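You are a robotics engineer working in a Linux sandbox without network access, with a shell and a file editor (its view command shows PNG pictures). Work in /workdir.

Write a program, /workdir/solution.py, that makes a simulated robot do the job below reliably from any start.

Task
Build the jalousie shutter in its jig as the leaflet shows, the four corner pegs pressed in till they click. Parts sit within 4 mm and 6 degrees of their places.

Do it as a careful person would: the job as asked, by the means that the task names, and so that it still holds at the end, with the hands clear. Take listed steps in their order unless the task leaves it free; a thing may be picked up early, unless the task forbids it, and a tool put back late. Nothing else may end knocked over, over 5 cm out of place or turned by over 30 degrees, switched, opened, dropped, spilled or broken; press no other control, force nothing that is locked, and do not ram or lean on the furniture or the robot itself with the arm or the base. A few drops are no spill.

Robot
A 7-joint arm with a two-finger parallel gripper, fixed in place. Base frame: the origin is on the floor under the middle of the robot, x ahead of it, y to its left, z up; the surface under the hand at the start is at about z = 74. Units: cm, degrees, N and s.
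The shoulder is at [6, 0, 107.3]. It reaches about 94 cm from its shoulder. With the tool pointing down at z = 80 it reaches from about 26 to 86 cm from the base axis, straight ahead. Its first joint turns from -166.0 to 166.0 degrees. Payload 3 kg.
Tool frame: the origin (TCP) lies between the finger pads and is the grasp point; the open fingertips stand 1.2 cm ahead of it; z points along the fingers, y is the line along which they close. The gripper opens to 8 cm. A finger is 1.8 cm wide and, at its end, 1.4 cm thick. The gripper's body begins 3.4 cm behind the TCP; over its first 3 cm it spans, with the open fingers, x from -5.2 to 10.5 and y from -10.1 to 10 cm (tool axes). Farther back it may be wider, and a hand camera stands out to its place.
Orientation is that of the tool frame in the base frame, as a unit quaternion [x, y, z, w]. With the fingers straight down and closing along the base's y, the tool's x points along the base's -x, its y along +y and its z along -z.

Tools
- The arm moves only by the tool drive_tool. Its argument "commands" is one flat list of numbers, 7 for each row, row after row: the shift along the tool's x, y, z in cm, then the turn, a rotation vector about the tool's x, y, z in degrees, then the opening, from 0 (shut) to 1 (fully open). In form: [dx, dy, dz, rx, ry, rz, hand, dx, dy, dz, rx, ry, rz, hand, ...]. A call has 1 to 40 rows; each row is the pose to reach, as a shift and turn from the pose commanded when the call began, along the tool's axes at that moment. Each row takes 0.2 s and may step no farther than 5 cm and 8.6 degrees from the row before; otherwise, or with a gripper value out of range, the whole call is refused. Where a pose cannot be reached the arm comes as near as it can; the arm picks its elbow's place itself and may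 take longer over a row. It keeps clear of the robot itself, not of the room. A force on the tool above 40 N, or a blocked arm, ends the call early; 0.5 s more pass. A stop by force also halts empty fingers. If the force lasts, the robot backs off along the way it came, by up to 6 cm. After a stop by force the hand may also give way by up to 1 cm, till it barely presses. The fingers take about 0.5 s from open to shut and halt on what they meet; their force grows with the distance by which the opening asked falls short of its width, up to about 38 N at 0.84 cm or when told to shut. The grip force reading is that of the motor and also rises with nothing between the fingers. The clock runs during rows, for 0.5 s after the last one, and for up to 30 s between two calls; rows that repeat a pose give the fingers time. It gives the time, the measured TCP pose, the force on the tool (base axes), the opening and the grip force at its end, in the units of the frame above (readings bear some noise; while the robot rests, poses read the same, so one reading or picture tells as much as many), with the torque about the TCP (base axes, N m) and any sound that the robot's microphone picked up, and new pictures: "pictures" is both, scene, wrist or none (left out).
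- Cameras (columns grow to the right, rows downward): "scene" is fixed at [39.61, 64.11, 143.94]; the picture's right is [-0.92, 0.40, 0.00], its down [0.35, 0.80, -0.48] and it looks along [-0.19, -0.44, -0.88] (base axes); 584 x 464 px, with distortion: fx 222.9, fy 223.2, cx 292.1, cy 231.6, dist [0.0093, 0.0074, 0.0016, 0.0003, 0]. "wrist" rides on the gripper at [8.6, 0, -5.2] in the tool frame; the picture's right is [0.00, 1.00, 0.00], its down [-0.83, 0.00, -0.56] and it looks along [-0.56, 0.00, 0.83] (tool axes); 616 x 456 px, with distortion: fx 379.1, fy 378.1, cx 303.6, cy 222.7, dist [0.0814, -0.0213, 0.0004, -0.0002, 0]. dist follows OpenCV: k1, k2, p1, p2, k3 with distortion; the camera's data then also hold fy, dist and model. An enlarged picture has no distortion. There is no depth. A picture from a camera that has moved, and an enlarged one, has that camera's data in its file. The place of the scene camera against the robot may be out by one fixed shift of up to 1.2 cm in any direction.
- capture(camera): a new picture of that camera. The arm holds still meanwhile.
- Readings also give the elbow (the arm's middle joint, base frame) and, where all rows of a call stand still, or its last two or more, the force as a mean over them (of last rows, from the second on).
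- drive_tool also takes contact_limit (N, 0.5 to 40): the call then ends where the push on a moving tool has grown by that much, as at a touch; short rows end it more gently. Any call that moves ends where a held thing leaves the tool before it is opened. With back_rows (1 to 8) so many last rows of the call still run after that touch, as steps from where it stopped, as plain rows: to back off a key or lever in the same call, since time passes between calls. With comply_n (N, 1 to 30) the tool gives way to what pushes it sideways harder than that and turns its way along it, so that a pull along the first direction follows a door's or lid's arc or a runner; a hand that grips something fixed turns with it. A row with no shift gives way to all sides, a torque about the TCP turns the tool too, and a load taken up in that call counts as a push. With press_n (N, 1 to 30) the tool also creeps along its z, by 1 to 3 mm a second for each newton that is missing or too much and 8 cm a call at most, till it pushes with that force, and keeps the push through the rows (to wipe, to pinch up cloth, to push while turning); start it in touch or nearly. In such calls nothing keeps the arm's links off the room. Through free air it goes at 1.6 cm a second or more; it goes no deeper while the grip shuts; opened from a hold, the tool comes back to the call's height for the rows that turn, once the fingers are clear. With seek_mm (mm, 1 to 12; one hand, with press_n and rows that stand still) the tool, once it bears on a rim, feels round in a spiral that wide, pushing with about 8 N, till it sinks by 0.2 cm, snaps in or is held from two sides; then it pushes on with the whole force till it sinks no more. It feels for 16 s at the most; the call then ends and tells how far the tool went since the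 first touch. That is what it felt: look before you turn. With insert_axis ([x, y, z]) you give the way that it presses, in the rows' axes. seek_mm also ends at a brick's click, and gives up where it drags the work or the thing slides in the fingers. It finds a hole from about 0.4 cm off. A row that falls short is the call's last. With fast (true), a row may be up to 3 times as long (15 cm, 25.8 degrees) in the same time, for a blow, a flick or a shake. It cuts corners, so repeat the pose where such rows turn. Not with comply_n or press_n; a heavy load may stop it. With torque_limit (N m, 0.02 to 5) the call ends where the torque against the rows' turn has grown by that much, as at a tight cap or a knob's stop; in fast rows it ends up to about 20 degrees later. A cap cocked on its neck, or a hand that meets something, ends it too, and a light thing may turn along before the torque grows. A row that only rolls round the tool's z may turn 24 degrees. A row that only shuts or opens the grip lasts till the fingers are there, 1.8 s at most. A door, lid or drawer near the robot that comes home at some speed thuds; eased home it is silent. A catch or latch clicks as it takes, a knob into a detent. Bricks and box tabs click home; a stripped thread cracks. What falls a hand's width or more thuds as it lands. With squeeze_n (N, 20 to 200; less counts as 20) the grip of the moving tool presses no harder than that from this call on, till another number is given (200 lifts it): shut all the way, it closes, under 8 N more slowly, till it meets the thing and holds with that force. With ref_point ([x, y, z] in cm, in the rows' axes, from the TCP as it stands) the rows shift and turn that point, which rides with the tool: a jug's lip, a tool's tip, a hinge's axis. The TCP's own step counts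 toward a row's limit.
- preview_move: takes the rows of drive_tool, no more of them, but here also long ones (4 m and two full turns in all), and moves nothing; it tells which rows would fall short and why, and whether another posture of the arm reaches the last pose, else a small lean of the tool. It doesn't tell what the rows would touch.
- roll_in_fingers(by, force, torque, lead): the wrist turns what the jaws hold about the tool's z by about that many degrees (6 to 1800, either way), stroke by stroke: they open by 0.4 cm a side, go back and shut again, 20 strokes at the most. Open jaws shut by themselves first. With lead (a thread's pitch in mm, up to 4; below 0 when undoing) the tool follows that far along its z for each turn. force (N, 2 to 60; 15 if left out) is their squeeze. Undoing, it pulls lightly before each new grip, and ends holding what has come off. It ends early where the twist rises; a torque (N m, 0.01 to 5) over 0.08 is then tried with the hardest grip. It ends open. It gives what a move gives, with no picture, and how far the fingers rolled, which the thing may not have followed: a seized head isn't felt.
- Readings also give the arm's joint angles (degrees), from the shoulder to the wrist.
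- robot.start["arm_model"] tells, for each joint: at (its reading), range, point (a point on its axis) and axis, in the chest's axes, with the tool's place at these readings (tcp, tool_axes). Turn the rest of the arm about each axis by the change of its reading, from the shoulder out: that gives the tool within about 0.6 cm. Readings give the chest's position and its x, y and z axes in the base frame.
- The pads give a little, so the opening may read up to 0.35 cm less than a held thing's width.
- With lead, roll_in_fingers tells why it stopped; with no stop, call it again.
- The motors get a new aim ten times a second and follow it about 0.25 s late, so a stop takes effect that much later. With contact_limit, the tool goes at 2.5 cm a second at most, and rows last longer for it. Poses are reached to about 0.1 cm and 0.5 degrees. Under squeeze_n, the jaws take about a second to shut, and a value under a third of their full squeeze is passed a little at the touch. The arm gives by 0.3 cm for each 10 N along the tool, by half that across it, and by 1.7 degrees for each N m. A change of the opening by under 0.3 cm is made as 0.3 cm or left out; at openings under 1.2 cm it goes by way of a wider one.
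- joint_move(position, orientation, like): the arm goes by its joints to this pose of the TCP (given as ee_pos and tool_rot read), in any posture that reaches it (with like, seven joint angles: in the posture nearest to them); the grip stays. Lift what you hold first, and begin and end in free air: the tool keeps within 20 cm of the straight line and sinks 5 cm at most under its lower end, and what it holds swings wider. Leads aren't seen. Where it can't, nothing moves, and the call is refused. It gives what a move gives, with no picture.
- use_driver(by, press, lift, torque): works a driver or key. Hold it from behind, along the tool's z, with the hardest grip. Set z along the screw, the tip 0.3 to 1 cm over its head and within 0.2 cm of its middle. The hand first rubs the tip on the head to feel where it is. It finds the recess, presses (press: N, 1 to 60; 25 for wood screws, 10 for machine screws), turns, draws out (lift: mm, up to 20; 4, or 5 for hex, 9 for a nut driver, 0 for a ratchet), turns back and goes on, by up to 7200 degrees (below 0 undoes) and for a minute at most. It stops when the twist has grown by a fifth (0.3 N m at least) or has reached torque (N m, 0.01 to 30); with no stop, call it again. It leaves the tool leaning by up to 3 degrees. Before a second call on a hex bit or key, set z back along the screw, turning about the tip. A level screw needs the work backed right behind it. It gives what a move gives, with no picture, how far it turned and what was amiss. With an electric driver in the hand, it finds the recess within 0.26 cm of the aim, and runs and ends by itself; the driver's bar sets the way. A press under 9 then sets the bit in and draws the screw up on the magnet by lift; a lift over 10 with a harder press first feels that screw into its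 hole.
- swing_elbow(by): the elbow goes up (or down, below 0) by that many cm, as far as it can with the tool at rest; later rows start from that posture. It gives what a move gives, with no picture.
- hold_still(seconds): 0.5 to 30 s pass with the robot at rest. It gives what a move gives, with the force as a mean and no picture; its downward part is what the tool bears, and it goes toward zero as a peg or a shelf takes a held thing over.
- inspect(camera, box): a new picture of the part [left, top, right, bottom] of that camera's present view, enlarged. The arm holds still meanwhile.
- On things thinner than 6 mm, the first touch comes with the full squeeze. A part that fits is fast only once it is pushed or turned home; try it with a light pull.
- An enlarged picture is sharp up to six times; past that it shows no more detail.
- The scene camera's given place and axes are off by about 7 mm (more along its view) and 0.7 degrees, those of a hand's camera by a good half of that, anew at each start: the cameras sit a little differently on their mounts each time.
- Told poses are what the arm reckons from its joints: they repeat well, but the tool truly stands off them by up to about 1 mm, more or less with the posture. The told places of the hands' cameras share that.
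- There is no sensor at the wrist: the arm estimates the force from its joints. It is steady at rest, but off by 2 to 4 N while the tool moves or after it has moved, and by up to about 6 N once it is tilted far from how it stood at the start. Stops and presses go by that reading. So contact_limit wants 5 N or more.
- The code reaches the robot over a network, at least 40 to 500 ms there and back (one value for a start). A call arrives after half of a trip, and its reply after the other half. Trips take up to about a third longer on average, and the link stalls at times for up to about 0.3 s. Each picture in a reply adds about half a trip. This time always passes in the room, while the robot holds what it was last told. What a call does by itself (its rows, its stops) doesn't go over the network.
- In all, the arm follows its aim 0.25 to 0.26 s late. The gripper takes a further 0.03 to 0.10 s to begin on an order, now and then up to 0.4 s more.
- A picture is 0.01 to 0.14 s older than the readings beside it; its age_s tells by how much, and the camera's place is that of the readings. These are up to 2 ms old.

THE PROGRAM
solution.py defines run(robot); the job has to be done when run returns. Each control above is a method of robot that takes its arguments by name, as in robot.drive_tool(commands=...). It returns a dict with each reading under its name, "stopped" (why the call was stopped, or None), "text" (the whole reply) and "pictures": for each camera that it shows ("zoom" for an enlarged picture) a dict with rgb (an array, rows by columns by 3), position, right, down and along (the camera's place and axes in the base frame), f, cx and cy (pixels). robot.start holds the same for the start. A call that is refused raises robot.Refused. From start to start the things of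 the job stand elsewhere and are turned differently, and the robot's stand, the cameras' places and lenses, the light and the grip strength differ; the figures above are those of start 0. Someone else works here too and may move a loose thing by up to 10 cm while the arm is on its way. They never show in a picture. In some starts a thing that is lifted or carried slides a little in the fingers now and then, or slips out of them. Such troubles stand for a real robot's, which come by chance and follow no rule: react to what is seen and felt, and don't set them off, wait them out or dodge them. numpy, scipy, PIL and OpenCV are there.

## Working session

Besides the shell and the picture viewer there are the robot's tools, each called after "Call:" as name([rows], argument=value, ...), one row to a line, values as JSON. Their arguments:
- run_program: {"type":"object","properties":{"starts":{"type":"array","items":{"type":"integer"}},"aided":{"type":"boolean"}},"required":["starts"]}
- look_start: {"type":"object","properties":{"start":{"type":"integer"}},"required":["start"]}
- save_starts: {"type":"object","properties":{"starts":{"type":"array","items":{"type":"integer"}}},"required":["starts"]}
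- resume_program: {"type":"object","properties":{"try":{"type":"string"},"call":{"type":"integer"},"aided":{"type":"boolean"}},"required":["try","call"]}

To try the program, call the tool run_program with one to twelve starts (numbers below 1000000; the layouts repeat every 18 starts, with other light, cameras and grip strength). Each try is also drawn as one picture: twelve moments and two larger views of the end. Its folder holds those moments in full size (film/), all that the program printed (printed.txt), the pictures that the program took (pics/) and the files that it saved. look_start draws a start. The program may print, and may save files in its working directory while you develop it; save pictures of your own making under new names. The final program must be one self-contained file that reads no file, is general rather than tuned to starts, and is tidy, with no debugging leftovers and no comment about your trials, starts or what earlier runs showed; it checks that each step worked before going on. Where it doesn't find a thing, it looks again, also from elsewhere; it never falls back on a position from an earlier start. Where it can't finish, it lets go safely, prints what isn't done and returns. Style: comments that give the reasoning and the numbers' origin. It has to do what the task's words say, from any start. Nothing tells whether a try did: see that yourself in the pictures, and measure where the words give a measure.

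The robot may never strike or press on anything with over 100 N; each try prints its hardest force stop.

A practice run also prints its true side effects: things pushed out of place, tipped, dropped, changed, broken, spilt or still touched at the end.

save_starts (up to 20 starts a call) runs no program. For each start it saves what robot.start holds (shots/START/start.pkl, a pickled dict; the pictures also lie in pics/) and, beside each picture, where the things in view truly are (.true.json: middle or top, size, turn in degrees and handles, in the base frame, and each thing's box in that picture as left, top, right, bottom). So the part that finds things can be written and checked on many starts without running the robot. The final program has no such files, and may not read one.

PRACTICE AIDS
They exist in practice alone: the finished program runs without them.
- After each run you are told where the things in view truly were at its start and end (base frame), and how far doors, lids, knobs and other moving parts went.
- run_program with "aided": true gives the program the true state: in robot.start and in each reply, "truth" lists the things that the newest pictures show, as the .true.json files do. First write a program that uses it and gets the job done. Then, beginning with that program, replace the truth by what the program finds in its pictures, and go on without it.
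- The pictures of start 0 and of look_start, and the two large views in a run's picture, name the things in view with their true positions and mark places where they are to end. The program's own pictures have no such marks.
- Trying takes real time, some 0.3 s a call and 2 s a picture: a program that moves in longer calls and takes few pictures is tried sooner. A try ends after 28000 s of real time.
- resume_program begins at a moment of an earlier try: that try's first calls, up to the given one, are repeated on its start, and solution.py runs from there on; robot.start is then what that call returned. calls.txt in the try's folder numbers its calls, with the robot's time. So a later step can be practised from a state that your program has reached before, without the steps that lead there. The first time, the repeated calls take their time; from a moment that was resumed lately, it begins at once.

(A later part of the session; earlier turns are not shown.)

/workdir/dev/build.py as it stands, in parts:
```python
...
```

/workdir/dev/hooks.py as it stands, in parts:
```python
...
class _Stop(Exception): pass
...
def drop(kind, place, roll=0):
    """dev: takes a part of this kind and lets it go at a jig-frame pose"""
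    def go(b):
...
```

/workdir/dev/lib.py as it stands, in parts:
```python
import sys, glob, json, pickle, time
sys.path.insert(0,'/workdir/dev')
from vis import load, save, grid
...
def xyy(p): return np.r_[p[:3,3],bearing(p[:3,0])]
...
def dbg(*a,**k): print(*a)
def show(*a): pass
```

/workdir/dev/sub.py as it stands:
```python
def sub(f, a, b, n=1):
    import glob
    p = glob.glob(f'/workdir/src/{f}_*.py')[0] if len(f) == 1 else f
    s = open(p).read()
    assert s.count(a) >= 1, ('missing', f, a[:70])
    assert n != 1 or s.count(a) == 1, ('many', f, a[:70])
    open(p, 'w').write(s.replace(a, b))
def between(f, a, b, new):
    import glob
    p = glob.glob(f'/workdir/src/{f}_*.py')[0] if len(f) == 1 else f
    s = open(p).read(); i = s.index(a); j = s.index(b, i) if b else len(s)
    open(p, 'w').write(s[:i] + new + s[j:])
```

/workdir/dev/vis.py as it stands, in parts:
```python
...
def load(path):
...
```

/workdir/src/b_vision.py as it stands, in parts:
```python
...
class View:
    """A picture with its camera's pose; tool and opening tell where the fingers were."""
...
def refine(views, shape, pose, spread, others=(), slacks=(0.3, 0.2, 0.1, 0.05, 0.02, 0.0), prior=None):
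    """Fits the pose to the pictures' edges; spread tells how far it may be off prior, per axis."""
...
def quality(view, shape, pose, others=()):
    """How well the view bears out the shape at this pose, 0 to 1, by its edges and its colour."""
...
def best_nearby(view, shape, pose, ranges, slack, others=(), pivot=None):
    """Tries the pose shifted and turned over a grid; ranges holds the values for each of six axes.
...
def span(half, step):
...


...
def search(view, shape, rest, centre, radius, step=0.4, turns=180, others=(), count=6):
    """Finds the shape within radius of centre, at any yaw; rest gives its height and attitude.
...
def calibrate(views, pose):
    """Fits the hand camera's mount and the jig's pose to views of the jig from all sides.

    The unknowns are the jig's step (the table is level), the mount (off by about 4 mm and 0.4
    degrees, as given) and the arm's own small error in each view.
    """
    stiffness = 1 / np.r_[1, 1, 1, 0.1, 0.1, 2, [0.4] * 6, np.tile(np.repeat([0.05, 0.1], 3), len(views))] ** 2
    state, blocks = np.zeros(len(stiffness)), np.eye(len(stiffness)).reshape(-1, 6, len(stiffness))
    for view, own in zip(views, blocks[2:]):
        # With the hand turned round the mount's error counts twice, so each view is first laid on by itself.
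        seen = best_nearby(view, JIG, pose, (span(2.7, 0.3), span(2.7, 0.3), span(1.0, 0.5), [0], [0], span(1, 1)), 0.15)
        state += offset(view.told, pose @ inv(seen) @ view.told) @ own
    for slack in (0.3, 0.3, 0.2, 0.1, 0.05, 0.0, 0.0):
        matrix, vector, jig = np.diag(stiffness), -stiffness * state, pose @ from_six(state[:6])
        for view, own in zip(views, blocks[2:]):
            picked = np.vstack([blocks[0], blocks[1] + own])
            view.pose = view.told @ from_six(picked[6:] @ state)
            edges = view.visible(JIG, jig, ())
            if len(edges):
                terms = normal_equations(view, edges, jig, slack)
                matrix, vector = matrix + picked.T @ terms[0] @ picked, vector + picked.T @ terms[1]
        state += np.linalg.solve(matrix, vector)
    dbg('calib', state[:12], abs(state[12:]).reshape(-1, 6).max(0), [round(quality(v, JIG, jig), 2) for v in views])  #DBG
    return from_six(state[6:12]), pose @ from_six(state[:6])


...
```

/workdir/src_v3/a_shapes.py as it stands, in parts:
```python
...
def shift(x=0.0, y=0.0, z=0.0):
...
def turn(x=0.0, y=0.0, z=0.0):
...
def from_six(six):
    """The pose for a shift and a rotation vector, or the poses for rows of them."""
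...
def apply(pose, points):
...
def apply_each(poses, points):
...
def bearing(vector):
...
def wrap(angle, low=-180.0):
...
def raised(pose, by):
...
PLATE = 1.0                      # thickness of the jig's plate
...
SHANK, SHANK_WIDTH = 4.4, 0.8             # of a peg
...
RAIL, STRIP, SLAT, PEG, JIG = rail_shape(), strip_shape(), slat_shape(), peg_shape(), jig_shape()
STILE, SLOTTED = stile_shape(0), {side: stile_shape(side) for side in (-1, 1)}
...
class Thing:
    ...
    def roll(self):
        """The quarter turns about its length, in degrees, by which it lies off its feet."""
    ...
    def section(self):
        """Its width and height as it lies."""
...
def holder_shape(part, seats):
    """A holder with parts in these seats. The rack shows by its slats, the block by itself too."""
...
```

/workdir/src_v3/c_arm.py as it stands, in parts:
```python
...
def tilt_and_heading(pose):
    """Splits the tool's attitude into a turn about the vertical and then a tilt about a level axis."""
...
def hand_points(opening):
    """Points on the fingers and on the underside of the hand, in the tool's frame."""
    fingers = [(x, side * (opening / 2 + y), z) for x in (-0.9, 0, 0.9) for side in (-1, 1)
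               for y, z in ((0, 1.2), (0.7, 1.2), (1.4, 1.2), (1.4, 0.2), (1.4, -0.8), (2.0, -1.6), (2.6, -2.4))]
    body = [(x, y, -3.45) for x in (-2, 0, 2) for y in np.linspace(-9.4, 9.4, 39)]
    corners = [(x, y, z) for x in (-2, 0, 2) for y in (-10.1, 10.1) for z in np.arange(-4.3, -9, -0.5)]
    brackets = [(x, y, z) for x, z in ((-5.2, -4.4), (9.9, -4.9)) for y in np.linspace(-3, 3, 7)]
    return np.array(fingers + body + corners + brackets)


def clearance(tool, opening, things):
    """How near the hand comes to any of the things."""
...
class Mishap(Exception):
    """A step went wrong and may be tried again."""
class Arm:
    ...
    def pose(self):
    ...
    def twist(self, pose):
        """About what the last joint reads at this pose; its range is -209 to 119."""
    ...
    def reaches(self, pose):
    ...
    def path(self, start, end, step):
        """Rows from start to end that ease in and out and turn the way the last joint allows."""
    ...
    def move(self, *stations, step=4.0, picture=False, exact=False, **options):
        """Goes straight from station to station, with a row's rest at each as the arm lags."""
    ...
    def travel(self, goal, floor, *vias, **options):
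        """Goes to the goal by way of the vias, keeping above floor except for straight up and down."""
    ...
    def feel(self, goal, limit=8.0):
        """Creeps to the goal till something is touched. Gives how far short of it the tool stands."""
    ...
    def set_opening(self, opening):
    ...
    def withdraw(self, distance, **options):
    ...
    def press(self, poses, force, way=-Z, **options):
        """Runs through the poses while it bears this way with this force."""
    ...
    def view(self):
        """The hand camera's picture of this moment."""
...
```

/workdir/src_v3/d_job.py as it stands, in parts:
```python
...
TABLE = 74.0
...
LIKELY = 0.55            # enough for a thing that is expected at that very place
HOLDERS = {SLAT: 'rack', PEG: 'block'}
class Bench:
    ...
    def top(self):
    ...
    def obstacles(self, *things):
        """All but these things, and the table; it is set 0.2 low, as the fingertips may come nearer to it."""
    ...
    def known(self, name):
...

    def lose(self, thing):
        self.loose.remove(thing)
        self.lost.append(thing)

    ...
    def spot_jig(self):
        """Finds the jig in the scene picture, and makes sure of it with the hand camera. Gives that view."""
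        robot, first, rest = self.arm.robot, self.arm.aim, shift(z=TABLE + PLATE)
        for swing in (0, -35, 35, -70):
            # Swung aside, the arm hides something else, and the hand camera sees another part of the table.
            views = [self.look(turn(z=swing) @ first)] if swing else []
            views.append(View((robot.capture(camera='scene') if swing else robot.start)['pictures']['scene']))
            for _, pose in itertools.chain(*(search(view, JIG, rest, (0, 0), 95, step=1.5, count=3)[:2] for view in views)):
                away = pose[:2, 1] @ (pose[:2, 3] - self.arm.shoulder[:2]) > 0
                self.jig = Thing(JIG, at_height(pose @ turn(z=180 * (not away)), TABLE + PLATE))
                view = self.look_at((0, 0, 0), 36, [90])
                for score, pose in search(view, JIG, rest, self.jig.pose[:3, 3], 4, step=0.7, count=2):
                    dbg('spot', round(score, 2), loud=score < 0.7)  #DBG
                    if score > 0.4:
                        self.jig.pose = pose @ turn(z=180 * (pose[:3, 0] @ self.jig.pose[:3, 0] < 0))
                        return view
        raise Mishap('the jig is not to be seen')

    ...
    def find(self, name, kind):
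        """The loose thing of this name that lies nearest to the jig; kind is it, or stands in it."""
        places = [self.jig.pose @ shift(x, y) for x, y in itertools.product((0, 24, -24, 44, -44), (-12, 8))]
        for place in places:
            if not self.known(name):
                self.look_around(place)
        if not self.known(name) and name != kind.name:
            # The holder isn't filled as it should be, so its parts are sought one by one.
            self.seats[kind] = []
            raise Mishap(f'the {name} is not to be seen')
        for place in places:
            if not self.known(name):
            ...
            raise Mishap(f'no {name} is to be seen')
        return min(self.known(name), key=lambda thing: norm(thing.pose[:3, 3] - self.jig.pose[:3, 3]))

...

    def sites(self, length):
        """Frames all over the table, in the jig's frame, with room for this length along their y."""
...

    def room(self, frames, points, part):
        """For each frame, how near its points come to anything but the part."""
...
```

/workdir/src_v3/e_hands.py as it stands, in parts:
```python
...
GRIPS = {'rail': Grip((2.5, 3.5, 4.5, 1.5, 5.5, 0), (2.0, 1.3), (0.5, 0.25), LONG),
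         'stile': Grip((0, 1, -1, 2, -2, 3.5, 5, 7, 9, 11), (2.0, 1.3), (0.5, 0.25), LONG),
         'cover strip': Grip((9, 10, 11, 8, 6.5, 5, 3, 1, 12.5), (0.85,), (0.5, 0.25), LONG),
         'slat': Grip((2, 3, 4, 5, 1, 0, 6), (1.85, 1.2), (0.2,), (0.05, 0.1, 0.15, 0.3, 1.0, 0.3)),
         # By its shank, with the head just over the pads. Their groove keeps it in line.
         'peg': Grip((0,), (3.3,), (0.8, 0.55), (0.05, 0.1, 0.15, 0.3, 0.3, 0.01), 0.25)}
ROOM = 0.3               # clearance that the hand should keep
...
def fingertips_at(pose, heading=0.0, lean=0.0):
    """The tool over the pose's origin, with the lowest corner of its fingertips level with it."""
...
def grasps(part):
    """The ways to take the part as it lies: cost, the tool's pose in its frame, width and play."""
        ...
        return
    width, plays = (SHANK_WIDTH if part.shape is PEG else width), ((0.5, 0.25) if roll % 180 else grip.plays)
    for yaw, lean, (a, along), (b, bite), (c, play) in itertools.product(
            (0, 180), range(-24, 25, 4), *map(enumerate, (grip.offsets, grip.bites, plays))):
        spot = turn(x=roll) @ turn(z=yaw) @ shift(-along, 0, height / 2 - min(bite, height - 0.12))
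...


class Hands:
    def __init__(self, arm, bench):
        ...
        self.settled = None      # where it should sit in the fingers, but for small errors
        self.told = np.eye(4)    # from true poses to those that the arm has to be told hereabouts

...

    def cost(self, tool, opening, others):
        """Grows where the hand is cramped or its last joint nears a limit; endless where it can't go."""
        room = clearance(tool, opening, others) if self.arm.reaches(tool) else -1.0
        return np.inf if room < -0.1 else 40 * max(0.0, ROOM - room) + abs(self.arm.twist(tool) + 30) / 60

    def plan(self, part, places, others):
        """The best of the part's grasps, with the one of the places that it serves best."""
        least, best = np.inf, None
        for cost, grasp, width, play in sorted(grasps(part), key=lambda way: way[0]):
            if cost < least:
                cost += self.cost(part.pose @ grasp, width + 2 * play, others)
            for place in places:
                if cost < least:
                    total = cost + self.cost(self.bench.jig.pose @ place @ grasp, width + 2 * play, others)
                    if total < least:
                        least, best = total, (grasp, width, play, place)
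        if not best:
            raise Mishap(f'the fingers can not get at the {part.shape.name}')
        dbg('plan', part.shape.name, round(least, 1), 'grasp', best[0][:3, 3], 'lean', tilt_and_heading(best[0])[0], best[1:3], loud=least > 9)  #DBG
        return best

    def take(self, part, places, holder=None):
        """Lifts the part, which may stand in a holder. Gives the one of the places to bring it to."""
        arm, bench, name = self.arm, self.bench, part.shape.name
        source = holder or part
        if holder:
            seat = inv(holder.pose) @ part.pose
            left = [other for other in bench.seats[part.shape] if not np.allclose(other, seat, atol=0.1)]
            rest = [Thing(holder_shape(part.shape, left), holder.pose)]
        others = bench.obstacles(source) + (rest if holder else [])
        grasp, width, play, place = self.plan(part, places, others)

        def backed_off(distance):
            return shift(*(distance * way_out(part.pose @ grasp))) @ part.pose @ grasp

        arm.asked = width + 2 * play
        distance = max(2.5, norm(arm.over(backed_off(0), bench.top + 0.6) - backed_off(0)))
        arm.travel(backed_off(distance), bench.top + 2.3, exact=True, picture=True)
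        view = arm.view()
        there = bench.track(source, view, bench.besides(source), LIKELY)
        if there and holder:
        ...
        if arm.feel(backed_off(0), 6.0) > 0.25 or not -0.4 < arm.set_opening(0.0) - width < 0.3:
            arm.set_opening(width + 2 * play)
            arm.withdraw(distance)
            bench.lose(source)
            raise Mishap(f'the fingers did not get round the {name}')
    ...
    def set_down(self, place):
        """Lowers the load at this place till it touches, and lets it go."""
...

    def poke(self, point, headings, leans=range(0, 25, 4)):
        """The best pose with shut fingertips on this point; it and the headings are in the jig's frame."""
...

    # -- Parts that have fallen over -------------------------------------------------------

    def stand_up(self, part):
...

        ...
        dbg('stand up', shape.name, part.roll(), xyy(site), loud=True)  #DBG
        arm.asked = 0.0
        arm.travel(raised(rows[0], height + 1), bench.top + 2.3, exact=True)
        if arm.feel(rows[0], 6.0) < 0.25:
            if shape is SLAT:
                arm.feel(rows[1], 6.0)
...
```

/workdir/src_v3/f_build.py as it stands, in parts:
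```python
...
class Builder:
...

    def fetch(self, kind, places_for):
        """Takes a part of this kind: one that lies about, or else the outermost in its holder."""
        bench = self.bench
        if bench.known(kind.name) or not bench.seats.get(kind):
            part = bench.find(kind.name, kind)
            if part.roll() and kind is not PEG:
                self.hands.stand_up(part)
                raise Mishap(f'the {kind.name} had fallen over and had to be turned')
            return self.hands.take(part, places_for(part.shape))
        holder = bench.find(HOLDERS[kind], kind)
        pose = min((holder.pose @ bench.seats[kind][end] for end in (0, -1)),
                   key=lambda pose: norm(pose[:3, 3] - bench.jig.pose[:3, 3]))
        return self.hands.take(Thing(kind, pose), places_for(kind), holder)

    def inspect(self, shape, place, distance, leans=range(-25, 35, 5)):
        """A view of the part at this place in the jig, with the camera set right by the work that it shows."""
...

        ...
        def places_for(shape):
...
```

View /workdir/v/a.png

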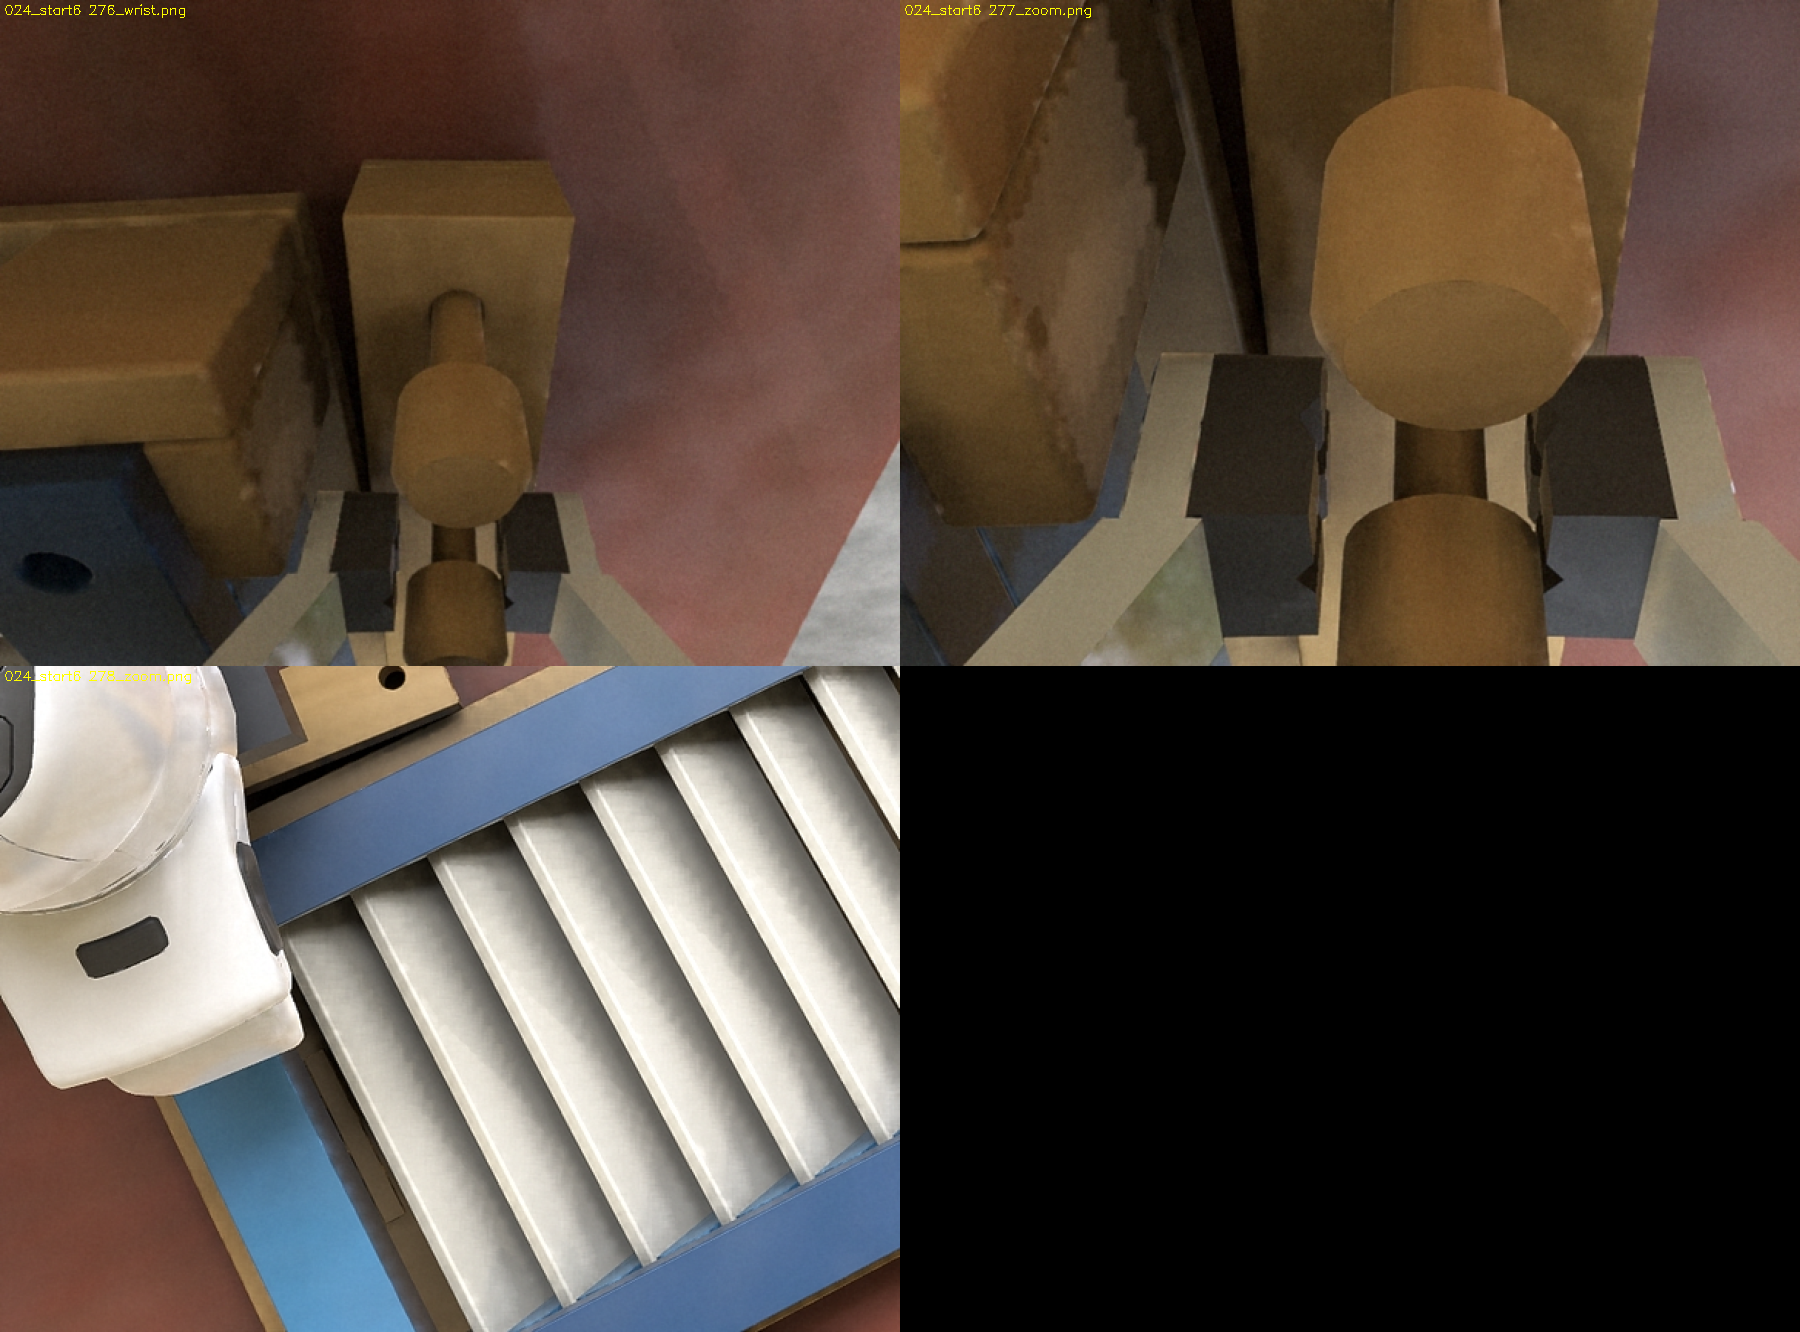

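```bash
cd /workdir
python3 - <<'E'
import sys; sys.path.insert(0,'/workdir/dev')
from sub import *
between('c','    fingers = [(x, side','    body = [', '''    # A finger is 1.4 thick at its end, 1.8 at the top of its pad, and flares to 2.6.
    backs = [(np.interp(-z, (-1.2, 0.8, 2.4), (1.4, 1.8, 2.6)), z) for z in np.linspace(1.2, -2.4, 10)]
    fingers = [(x, side * (opening / 2 + y), z) for x in (-0.9, 0, 0.9) for side in (-1, 1)
               for y, z in ((0, 1.2), (0.7, 1.2), *backs)]
''')
sub('e','''    for yaw, lean, (a, along), (b, bite), (c, play) in itertools.product(
            (0, 180), range(-24, 25, 4), *map(enumerate, (grip.offsets, grip.bites, plays))):''',
'''    # A peg is round, so it can be taken from any side, but the pads' groove wants it upright.
    yaws, leans = (range(0, 360, 15), [0]) if part.shape is PEG else ((0, 180), range(-24, 25, 4))
    for yaw, lean, (a, along), (b, bite), (c, play) in itertools.product(
            yaws, leans, *map(enumerate, (grip.offsets, grip.bites, plays))):''')
sub('e','''        self.told = np.eye(4)    # from true''','''        self.blocked = []        # poses of the tool where the fingers didn't get round a part
        self.told = np.eye(4)    # from true''')
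between('e','    def cost(self, tool','        def backed_off(', '''    def cost(self, tool, opening, others):
        """Grows where the hand is cramped or its last joint nears a limit; endless where it can't go."""
        room = clearance(tool, opening, others) if self.arm.reaches(tool) else -1.0
        tries = sum(norm(tool[:3, 3] - pose[:3, 3]) < 1.5 and abs(tool[:3, 1] @ pose[:3, 1]) > 0.93 for pose in self.blocked)
        if room < -0.1 or tries > 1:
            return np.inf
        return 40 * max(0.0, ROOM - room) + abs(self.arm.twist(tool) + 30) / 60 + 10 * tries

    def plan(self, part, places, holder=None):
        """The least cost of bringing the part to one of the places, with its grasp, width, play and place."""
        others = self.bench.obstacles(holder or part)
        if holder:
            # The next slat doesn't count: it stands loosely, and leans away from the finger.
            others.append(Thing(holder_shape(part.shape, self.bench.left_in(holder, part) * (part.shape is PEG)), holder.pose))
        best = (np.inf,)
        for cost, grasp, width, play in sorted(grasps(part), key=lambda way: way[0]):
            if cost < best[0]:
                cost += self.cost(part.pose @ grasp, width + 2 * play, others)
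            for place in places:
                if cost < best[0]:
                    total = cost + self.cost(self.bench.jig.pose @ place @ grasp, width + 2 * play, others)
                    best = (total, grasp, width, play, place) if total < best[0] else best
        return best

    def take(self, parts, places_for, holder=None):
        """Lifts the handiest of the parts, which may stand in a holder. Gives the place to bring it to."""
        arm, bench, name = self.arm, self.bench, parts[0].shape.name
        part, (cost, *way) = min(((part, self.plan(part, places_for(part.shape), holder)) for part in parts),
                                 key=lambda pair: pair[1][0] + 0.3 * norm(pair[0].pose[:3, 3] - bench.jig.pose[:3, 3]))
        source = holder or part
        if not way:
            self.drag(source)
            raise Mishap(f'the fingers could not get at the {name}')
        grasp, width, play, place = way
        dbg('plan', name, round(cost, 1), 'grasp', grasp[:3, 3], 'lean', tilt_and_heading(grasp), way[1:3], loud=cost > 7)  #DBG
        if holder:
            seat, left = inv(holder.pose) @ part.pose, bench.left_in(holder, part)
            rest = [Thing(holder_shape(part.shape, left), holder.pose)]

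''')
sub('e','''            arm.set_opening(width + 2 * play)
            arm.withdraw(distance)
''','''            self.blocked.append(backed_off(0))
            arm.set_opening(width + 2 * play)
            arm.withdraw(distance)
''')
between('e','    # -- Parts that have fallen over',None,'''    # -- Parts that lie awkwardly ----------------------------------------------------------

    def touch(self, tool, above):
        """Comes down on this pose with shut fingers from so far above. Gives how far short it touched."""
        self.arm.asked = 0.0
        self.arm.travel(raised(tool, above), self.bench.top + 2.3, exact=True)
        return self.arm.feel(tool, 6.0)

    def drag(self, thing):
        """Slides a thing that the fingers can't get at into the open, with the shut fingertips on its top."""
        arm, bench, jig, length = self.arm, self.bench, self.bench.jig.pose, thing.shape.size[0]
        if thing.shape.name not in GRIPS or thing.shape is PEG:
            return bench.lose(thing)
        (width, height), frame = thing.section(), inv(jig) @ thing.pose @ turn(x=thing.roll())
        outline = np.array(list(itertools.product(np.linspace(-0.5, 0.5, 25) * length, (-width / 2, width / 2), [0])))
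        flanks = np.array([(x, side * (width / 2 + 1), 0.1) for x in (-2, 0, 2) for side in (-1, 1)])

        def merit(step):
            frames = np.array([shift(*(share * step)) @ frame for share in (0.25, 0.5, 0.75, 1)])
            free = bench.room(frames, outline, thing).min() > -0.1 and bench.on_table(frames[-1:], length)[0]
            remote = max(0.0, norm((jig @ frames[-1])[:2, 3] - arm.shoulder[:2]) - 72)
            return 5 * free + min(2.0, bench.room(frames[-1:], flanks, thing)[0]) - 0.1 * norm(step) - 0.3 * remote

        step = max((turn(z=angle)[:3, 0] * distance for angle in range(0, 360, 15) for distance in (2, 3.5, 5, 8)), key=merit)
        heading = bearing(frame[:3, 0])
        spots = [apply(frame, (x, 0, height / 2)) for x in sorted(np.linspace(-0.38, 0.38, 9) * length, key=abs)]
        tools = [self.poke(spot, (heading, heading + 180)) for spot in spots]
        tool = next((tool for tool in tools if self.cost(raised(tool, 0.5), 0.0, bench.obstacles()) < 8), None)
        bench.lose(thing)
        dbg('drag', thing.shape.name, xyy(frame), step, merit(step), tool is not None, loud=True)  #DBG
        if tool is not None:
            self.touch(raised(tool, -0.3), 2.0)
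            shares = np.r_[0, 0, np.linspace(0, 1, int(norm(step) / 0.3)), 1, 1]
            arm.press([shift(*(share * jig[:3, :3] @ step)) @ arm.aim for share in shares], 8.0)
            arm.withdraw(3.0)

    def stand_up(self, part):
        """Turns a part that lies on its side or back by a quarter turn toward its feet.

        The hand is too wide to do that with the part in its grip, so the shut fingertips roll it over
        a long edge. A site is a frame on the table at that edge, with x the way that it rolls.
        """
        arm, bench, jig, shape = self.arm, self.bench, self.bench.jig.pose, part.shape
        (width, height), length, others = part.section(), shape.size[0], bench.obstacles(part)
        poses = [shift(-width / 2 - 0.2 * (shape is SLAT), 0, height / 2) @ turn(z=yaw) @ turn(x=-part.roll()) for yaw in (90, -90)]
        if shape is SLAT:
            # It is pushed against a near corner post, and its near edge lifted by friction. One of its
            # ends then stands out past the jig, to be grasped.
            sites = np.array([shift(end * x, -y, -PLATE) @ turn(z=yaw) for end in (-1, 1)
                              for x, y, yaw in ((16.2, 11.4, 90), (18.4, 9.2, 90 + 90 * end))])
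            arc = [(-height * np.sin(a) - width * np.cos(a) - 0.9, 0, 0.15 * np.cos(a) + width * np.sin(a))
                   for a in np.radians(np.linspace(0, 55, 24))]
            start, push, away, swept = shift(-0.7), X, -0.8, -0.6
        else:
            # Pushed from the side it would only slide, so it is pressed 0.4 behind its far top edge and
            # led over till it falls by itself. It must roll toward its underside.
            poses = [pose for pose in poses if shape is STRIP or pose[0, 2] < 0.5]
            sites = bench.sites(length)
            arc = [(height * np.sin(a) - 0.4 * np.cos(a) + 0.9, 0, height * np.cos(a) + 0.4 * np.sin(a))
                   for a in np.linspace(0, np.arctan2(width, height) + 0.2, 20)]
            start, push, away, swept = shift(z=-0.3), -Z, 1.5, height + 0.5
        outline = np.array(list(itertools.product(np.linspace(-width, swept, 4), np.linspace(-0.5, 0.5, 25) * length, [0.5])))

        def fingers(site):
            """The cost of the push at this site, and its rows; they lead to the arc, along it and away."""
            spots = [start @ shift(*arc[0]), *(shift(*spot) for spot in arc), shift(away) @ shift(*arc[-1])]
            ways = [[fingertips_at(jig @ site @ spot, heading) for spot in spots] for heading in (0, 180)]
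            return min(((max(self.cost(row, 0.0, others) for row in rows[::7] + rows[-1:]), rows) for rows in ways),
                       key=lambda way: way[0])

        def usable(sites):
            rooms = bench.room(sites, outline, part)
            return [site for site in sites[np.argsort(-rooms)[:min(20, (rooms > 0.3).sum())]] if fingers(site)[0] < 8]

        own = [inv(jig) @ part.pose @ inv(pose) for pose in poses if shape is not SLAT]
        own = [shift(*site[:2, 3], -PLATE) @ turn(z=bearing(site[:3, 0])) for site in own
               if abs(site[2, 3] + PLATE) < 0.3 and site[2, 2] > 0.999]
        site = next(iter(usable(np.array(own))), None) if own else None
        if site is None:
            pairs = [(site, site @ pose) for site in usable(sites) for pose in poses]
            place = self.take([part], lambda shape: [pair[1] for pair in pairs])
            site = next(pair[0] for pair in pairs if pair[1] is place)
            self.set_down(place)
        else:
            self.told = np.eye(4)
            bench.lose(part)
        rows = [self.told @ row for row in fingers(site)[1]]
        dbg('stand up', shape.name, part.roll(), xyy(site), loud=True)  #DBG
        if self.touch(rows[0], 2.0) < 0.6:
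            if shape is SLAT:
                arm.feel(rows[1], 6.0)
            arm.press(rows[1:2] * 3 + rows[1:-1] + rows[-2:-1] * (10 if shape is SLAT else 1), 7.0, (jig @ site)[:3, :3] @ push)
            show('pushed', arm.view(), [])  #DBG
            arm.move(shift(*(away * (jig @ site)[:3, 0])) @ arm.aim, step=0.5, contact_limit=10)
        arm.withdraw(4.0)


''')
sub('d','''    def lose(self, thing):''','''    def left_in(self, holder, part):
        """The holder's filled seats, but for this part's."""
        return [seat for seat in self.seats[part.shape] if norm((holder.pose @ seat - part.pose)[:3, 3]) > 1]

    def lose(self, thing):''')
sub('d','''"""The loose thing of this name that lies nearest to the jig; kind is it, or stands in it."""''','''"""The loose things of this name, one at least; kind is it, or stands in it."""''')
sub('d','''        return min(self.known(name), key=lambda thing: norm(thing.pose[:3, 3] - self.jig.pose[:3, 3]))''','''        return self.known(name)''')
between('d','    def sites(self, length):','    def room(', '''    def on_table(self, frames, length):
        """Which of the jig's frames have table under this length along their x."""
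        ends = apply_each(frames, np.array([-X, X]) * 0.42 * length)
        inside = [all(cv2.pointPolygonTest(self.area, tuple(end[:2]), False) > 0 for end in pair)
                  for pair in apply(self.jig.pose, ends)]
        # The leaflet stands behind the jig, from y = 14 on.
        return inside & (ends[..., 1].max(1) < 12)

    def sites(self, length):
        """Frames all over the table, in the jig's frame, with room for this length along their y."""
        frames = from_six(list(itertools.product(range(-50, 51, 2), range(-22, 9, 2), [-PLATE], [0], [0], range(0, 360, 15))))
        return frames[self.on_table(frames @ turn(z=90), length)]

''')
between('f','    def fetch(self','    def inspect(', '''    def fetch(self, kind, places_for):
        """Takes a part of this kind: one that lies about, or else one from either end of its holder."""
        bench = self.bench
        if bench.seats.get(kind) and not bench.known(kind.name):
            holder = bench.find(HOLDERS[kind], kind)[0]
            return self.hands.take([Thing(kind, holder.pose @ bench.seats[kind][end]) for end in (0, -1)], places_for, holder)
        parts = bench.find(kind.name, kind)
        for part in parts:
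            if part.roll() and kind is not PEG:
                self.hands.stand_up(part)
                raise Mishap(f'the {kind.name} had fallen over and had to be turned')
        return self.hands.take(parts, places_for)

''')
sub('f','''            arm.asked = 0.0
            arm.travel(raised(goal, SHANK), bench.top + 2.3, exact=True)
            out = arm.feel(raised(goal, -0.2), 6) - 0.2
''','''            out = self.hands.touch(raised(goal, -0.2), SHANK + 0.2) - 0.2
''')
E
cat > dev/t2.py <<'E'
from lib import *
import os
for d in sorted(glob.glob('/workdir/runs/02[13]_*')):
    f=d+'/pics/001_wrist.png'
    j=json.load(open(f.replace('.png','.json')))
    v=View(load(f)) if not isinstance(load(f),View) else load(f)
    st=pickle.load(open(d+'/state00.pkl','rb'))
    out=[]
    for q,p in search(v,JIG,shift(z=75),st['jig'][:3,3]+(1,1,0),4,step=0.7,count=2):
        p2=refine([v],JIG,p,[1,1,1,1,1,3],(),(0.5,0.4,0.3,0.2,0.1,0.05,0))
        out+=[round(q,2),round(quality(v,JIG,p2),2)]
    print(d[-11:],out)
E
cd dev; grep -n "def load" -A8 vis.py; python3 t2.py
```

```text
2:def load(path):
3-    p=json.load(open(path.replace('.png','.json')))
4-    p={k:(np.array(v,float) if isinstance(v,list) else v) for k,v in p.items()}
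5-    p['rgb']=cv2.imread(path)[:,:,::-1].copy()
6-    return p
7-def proj(p,X):
8-    X=np.asarray(X,float); d=X-p['position']
9-    z=d@p['along']; x=d@p['right']/z; y=d@p['down']/z
10-    if 'dist' in p:
/021_start1 [0.68, 0.9, 0.23, 0.28]
/021_start3 [0.87, 0.87, 0.16, 0.27]
/021_start4 [0.96, 0.96, 0.29, 0.51]
/021_start5 [0.49, 0.87, 0.21, 0.34]
023_start10 [0.61, 0.84, 0.26, 0.26]
023_start11 [0.93, 0.93, 0.2, 0.24]
/023_start6 [0.35, 0.43, 0.16, 0.2]
/023_start7 [0.87, 0.88, 0.2, 0.26]
/023_start8 [0.49, 0.91, 0.18, 0.21]
/023_start9 [0.93, 0.93, 0.31, 0.32]
```

```bash
cd /workdir/dev && sed -i 's|        p2=refine(\[v\],JIG,p,\[1,1,1,1,1,3\],(),(0.5,0.4,0.3,0.2,0.1,0.05,0))|        t=time.time(); p2=refine([v],JIG,best_nearby(v,JIG,p,(span(1.2,0.3),span(1.2,0.3),span(1.5,0.3),[0],[0],span(2,1)),0.15),[1,1,1,1,1,3])|; s|round(quality(v,JIG,p2),2)\]|round(quality(v,JIG,p2),2),offset(st["jig"],p2)[:3].round(1).tolist(),round(time.time()-t,1)]|' t2.py && python3 t2.py
```

```text
/021_start1 [0.68, 0.9, [-0.0, -0.1, 0.5], 0.1, 0.23, 0.3, [-2.0, -0.2, 0.5], 0.1]
/021_start3 [0.87, 0.87, [-0.4, -0.3, 0.3], 0.1, 0.16, 0.46, [0.7, -0.3, 0.4], 0.1]
/021_start4 [0.96, 0.96, [0.0, 0.3, -0.2], 0.1, 0.29, 0.96, [0.0, 0.3, -0.2], 0.1]
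/021_start5 [0.49, 0.86, [-0.0, -0.2, -0.7], 0.1, 0.21, 0.41, [-1.2, -0.2, -0.7], 0.1]
023_start10 [0.61, 0.84, [-0.0, -0.2, -0.4], 0.1, 0.26, 0.25, [-3.5, -0.2, -0.4], 0.1]
023_start11 [0.93, 0.93, [-0.1, -0.2, -0.2], 0.1, 0.2, 0.28, [-2.9, -0.2, -0.2], 0.1]
/023_start6 [0.35, 0.86, [-0.1, 0.1, -0.5], 0.1, 0.16, 0.43, [1.1, 0.1, -0.5], 0.1]
/023_start7 [0.87, 0.88, [0.1, 0.1, 0.2], 0.1, 0.2, 0.32, [-2.8, 0.1, 0.2], 0.1]
/023_start8 [0.49, 0.91, [-0.3, -0.2, 0.8], 0.1, 0.18, 0.27, [-2.6, -0.2, 0.8], 0.1]
/023_start9 [0.93, 0.93, [0.1, 0.6, -0.5], 0.1, 0.31, 0.5, [1.2, 0.6, -0.5], 0.1]
```

```bash
cd /workdir && python3 - <<'E'
import sys; sys.path.insert(0,'/workdir/dev')
from sub import *
between('d','                for score, pose in search(view, JIG, rest, self.jig.pose','        raise Mishap(\'the jig is not', '''                for _, pose in search(view, JIG, rest, self.jig.pose[:3, 3], 4, step=0.7, count=2):
                    # Till the camera is calibrated, the jig may seem up to 1.5 higher or lower than it is.
                    pose = best_nearby(view, JIG, pose, (*[span(1.5, 0.3)] * 3, [0], [0], span(2, 1)), 0.15)
                    pose = refine([view], JIG, pose, [1, 1, 1, 1, 1, 3])
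                    dbg('spot', round(quality(view, JIG, pose), 2), loud=quality(view, JIG, pose) < 0.75)  #DBG
                    if quality(view, JIG, pose) > LIKELY:
                        yaw = bearing(self.jig.pose[:3, 0])
                        yaw += wrap(2 * (bearing(pose[:3, 0]) - yaw)) / 2
                        self.jig.pose = shift(*pose[:2, 3], TABLE + PLATE) @ turn(z=yaw)
                        return view
''')
sub('b','span(2.7, 0.3), span(1.0, 0.5), [0]','span(2.7, 0.3), span(1.5, 0.5), [0]')
E
python3 dev/build.py R:023_start6:17 2>&1 | tail -3; grep -n "R:" -A3 dev/build.py
```

```text
    run,k=a[2:].split(':'); d=glob.glob(f'/workdir/runs/{run}_*')[0]; raw=open(f'{d}/state{int(k):02d}.pkl','rb').read(); t=pickle.loads(raw)['t']
                              ~~~~~~~~~~~~~~~~~~~~~~~~~~~~~~~~~~~^^^
IndexError: list index out of range
9:        if a.startswith('R:'):
10-            import base64,pickle
11-            run,k=a[2:].split(':'); d=glob.glob(f'/workdir/runs/{run}_*')[0]; raw=open(f'{d}/state{int(k):02d}.pkl','rb').read(); t=pickle.loads(raw)['t']
12-            print('resume',d.split('/')[-1],[l for l in open(d+'/calls.txt') if abs(float(l.split()[1])-t)<0.11])
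```

```bash
cd /workdir && sed -i "s|d=glob.glob(f'/workdir/runs/{run}_\*')\[0\]|d=glob.glob(f'/workdir/runs/{run}' + ('' if '_' in run else '_*'))[0]|" dev/build.py && python3 dev/build.py R:023_start6:17
```

```text
resume 023_start6 ['226 693.3 s drive_tool\n']
1840 lines
```

Call:
resume_program(try="023_start6", call=226)

```text
start 6: the program ran to its end; ended at 774 s after 36 calls; force stops 0; side effects: none; picture: runs/025_start6/film.png
truly, at the start (base frame, cm): short blue rail middle [53.0, 18.2, 75.9], turned 54.0 degrees; slotted blue stile middle [28.5, 75.1, 75.9], turned 44.0 degrees; dark blue cover strip middle [11.4, 77.1, 74.5], turned 46.0 degrees; short blue rail middle [58.6, 29.5, 75.9], turned 14.0 degrees; slotted blue stile middle [20.0, 75.4, 75.9], turned 47.0 degrees; dark blue cover strip middle [7.4, 84.2, 74.5], turned 48.0 degrees; white slat middle [68.1, 46.3, 76.7], turned -52.0 degrees; white slat middle [69.5, 44.4, 76.7], turned -52.0 degrees; white slat middle [71.0, 42.5, 76.7], turned -52.0 degrees; white slat middle [72.5, 40.6, 76.7], turned -52.0 degrees; white slat middle [73.9, 38.7, 76.7], turned -52.0 degrees; white slat middle [75.4, 36.8, 76.7], turned -52.0 degrees; white slat middle [76.9, 34.9, 76.7], turned -52.0 degrees; white slat middle [78.3, 33.0, 76.7], turned -52.0 degrees; white slat middle [79.8, 31.1, 76.7], turned -52.0 degrees; corner peg middle [35.3, 42.2, 77.3], turned -49.0 degrees
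truly, at the end (base frame, cm): short blue rail middle [51.8, 44.4, 76.8], turned 135.0 degrees; slotted blue stile middle [34.9, 49.1, 76.8], turned -45.0 degrees; dark blue cover strip middle [47.1, 61.3, 79.2], turned 135.0 degrees; short blue rail middle [30.2, 66.0, 76.8], turned -45.0 degrees; slotted blue stile middle [47.1, 61.3, 76.8], turned -45.0 degrees; dark blue cover strip middle [35.0, 49.1, 79.2], turned 135.0 degrees; white slat middle [33.3, 62.8, 76.9], turned -45.0 degrees; white slat middle [35.3, 61.0, 76.9], turned -45.0 degrees; white slat middle [37.2, 59.1, 76.9], turned -45.0 degrees; white slat middle [39.1, 57.2, 76.9], turned -45.0 degrees; white slat middle [41.0, 55.2, 76.9], turned -45.0 degrees; white slat middle [42.8, 53.3, 76.9], turned -45.0 degrees; white slat middle [44.8, 51.4, 76.9], turned -45.0 degrees; white slat middle [46.7, 49.5, 76.9], turned -45.0 degrees; white slat middle [48.6, 47.6, 76.9], turned -45.0 degrees; corner peg middle [36.3, 72.1, 78.1], turned -89.0 degrees
last [0.98, 0.97, 0.99, 0.8, 0.98, 1.0, 0.98, 0.98, 0.97, 0.99, 0.95, 0.88, 0.91, 0.89, 0.99, 0.0, 0.0, 1.0, 0.96]
The shutter is built and its four pegs are home.
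end 773.5 4
```

```bash
cd /workdir && cat > dev/d1.py <<'E'
BEFORE={0:[drop(RAIL, shift(0,0,9)@turn(z=20)@turn(x=62))], 2:[drop(STILE, shift(-24,0,10)@turn(z=90)@turn(x=55))], 4:[drop(SLAT, shift(3,0,9)@turn(z=70)@turn(x=30))], 5:[drop(SLAT, shift(25,-15,7)@turn(z=20)@turn(x=20))]}
STOP=6
E
python3 dev/build.py dev/d1.py
```

```text
1842 lines
```

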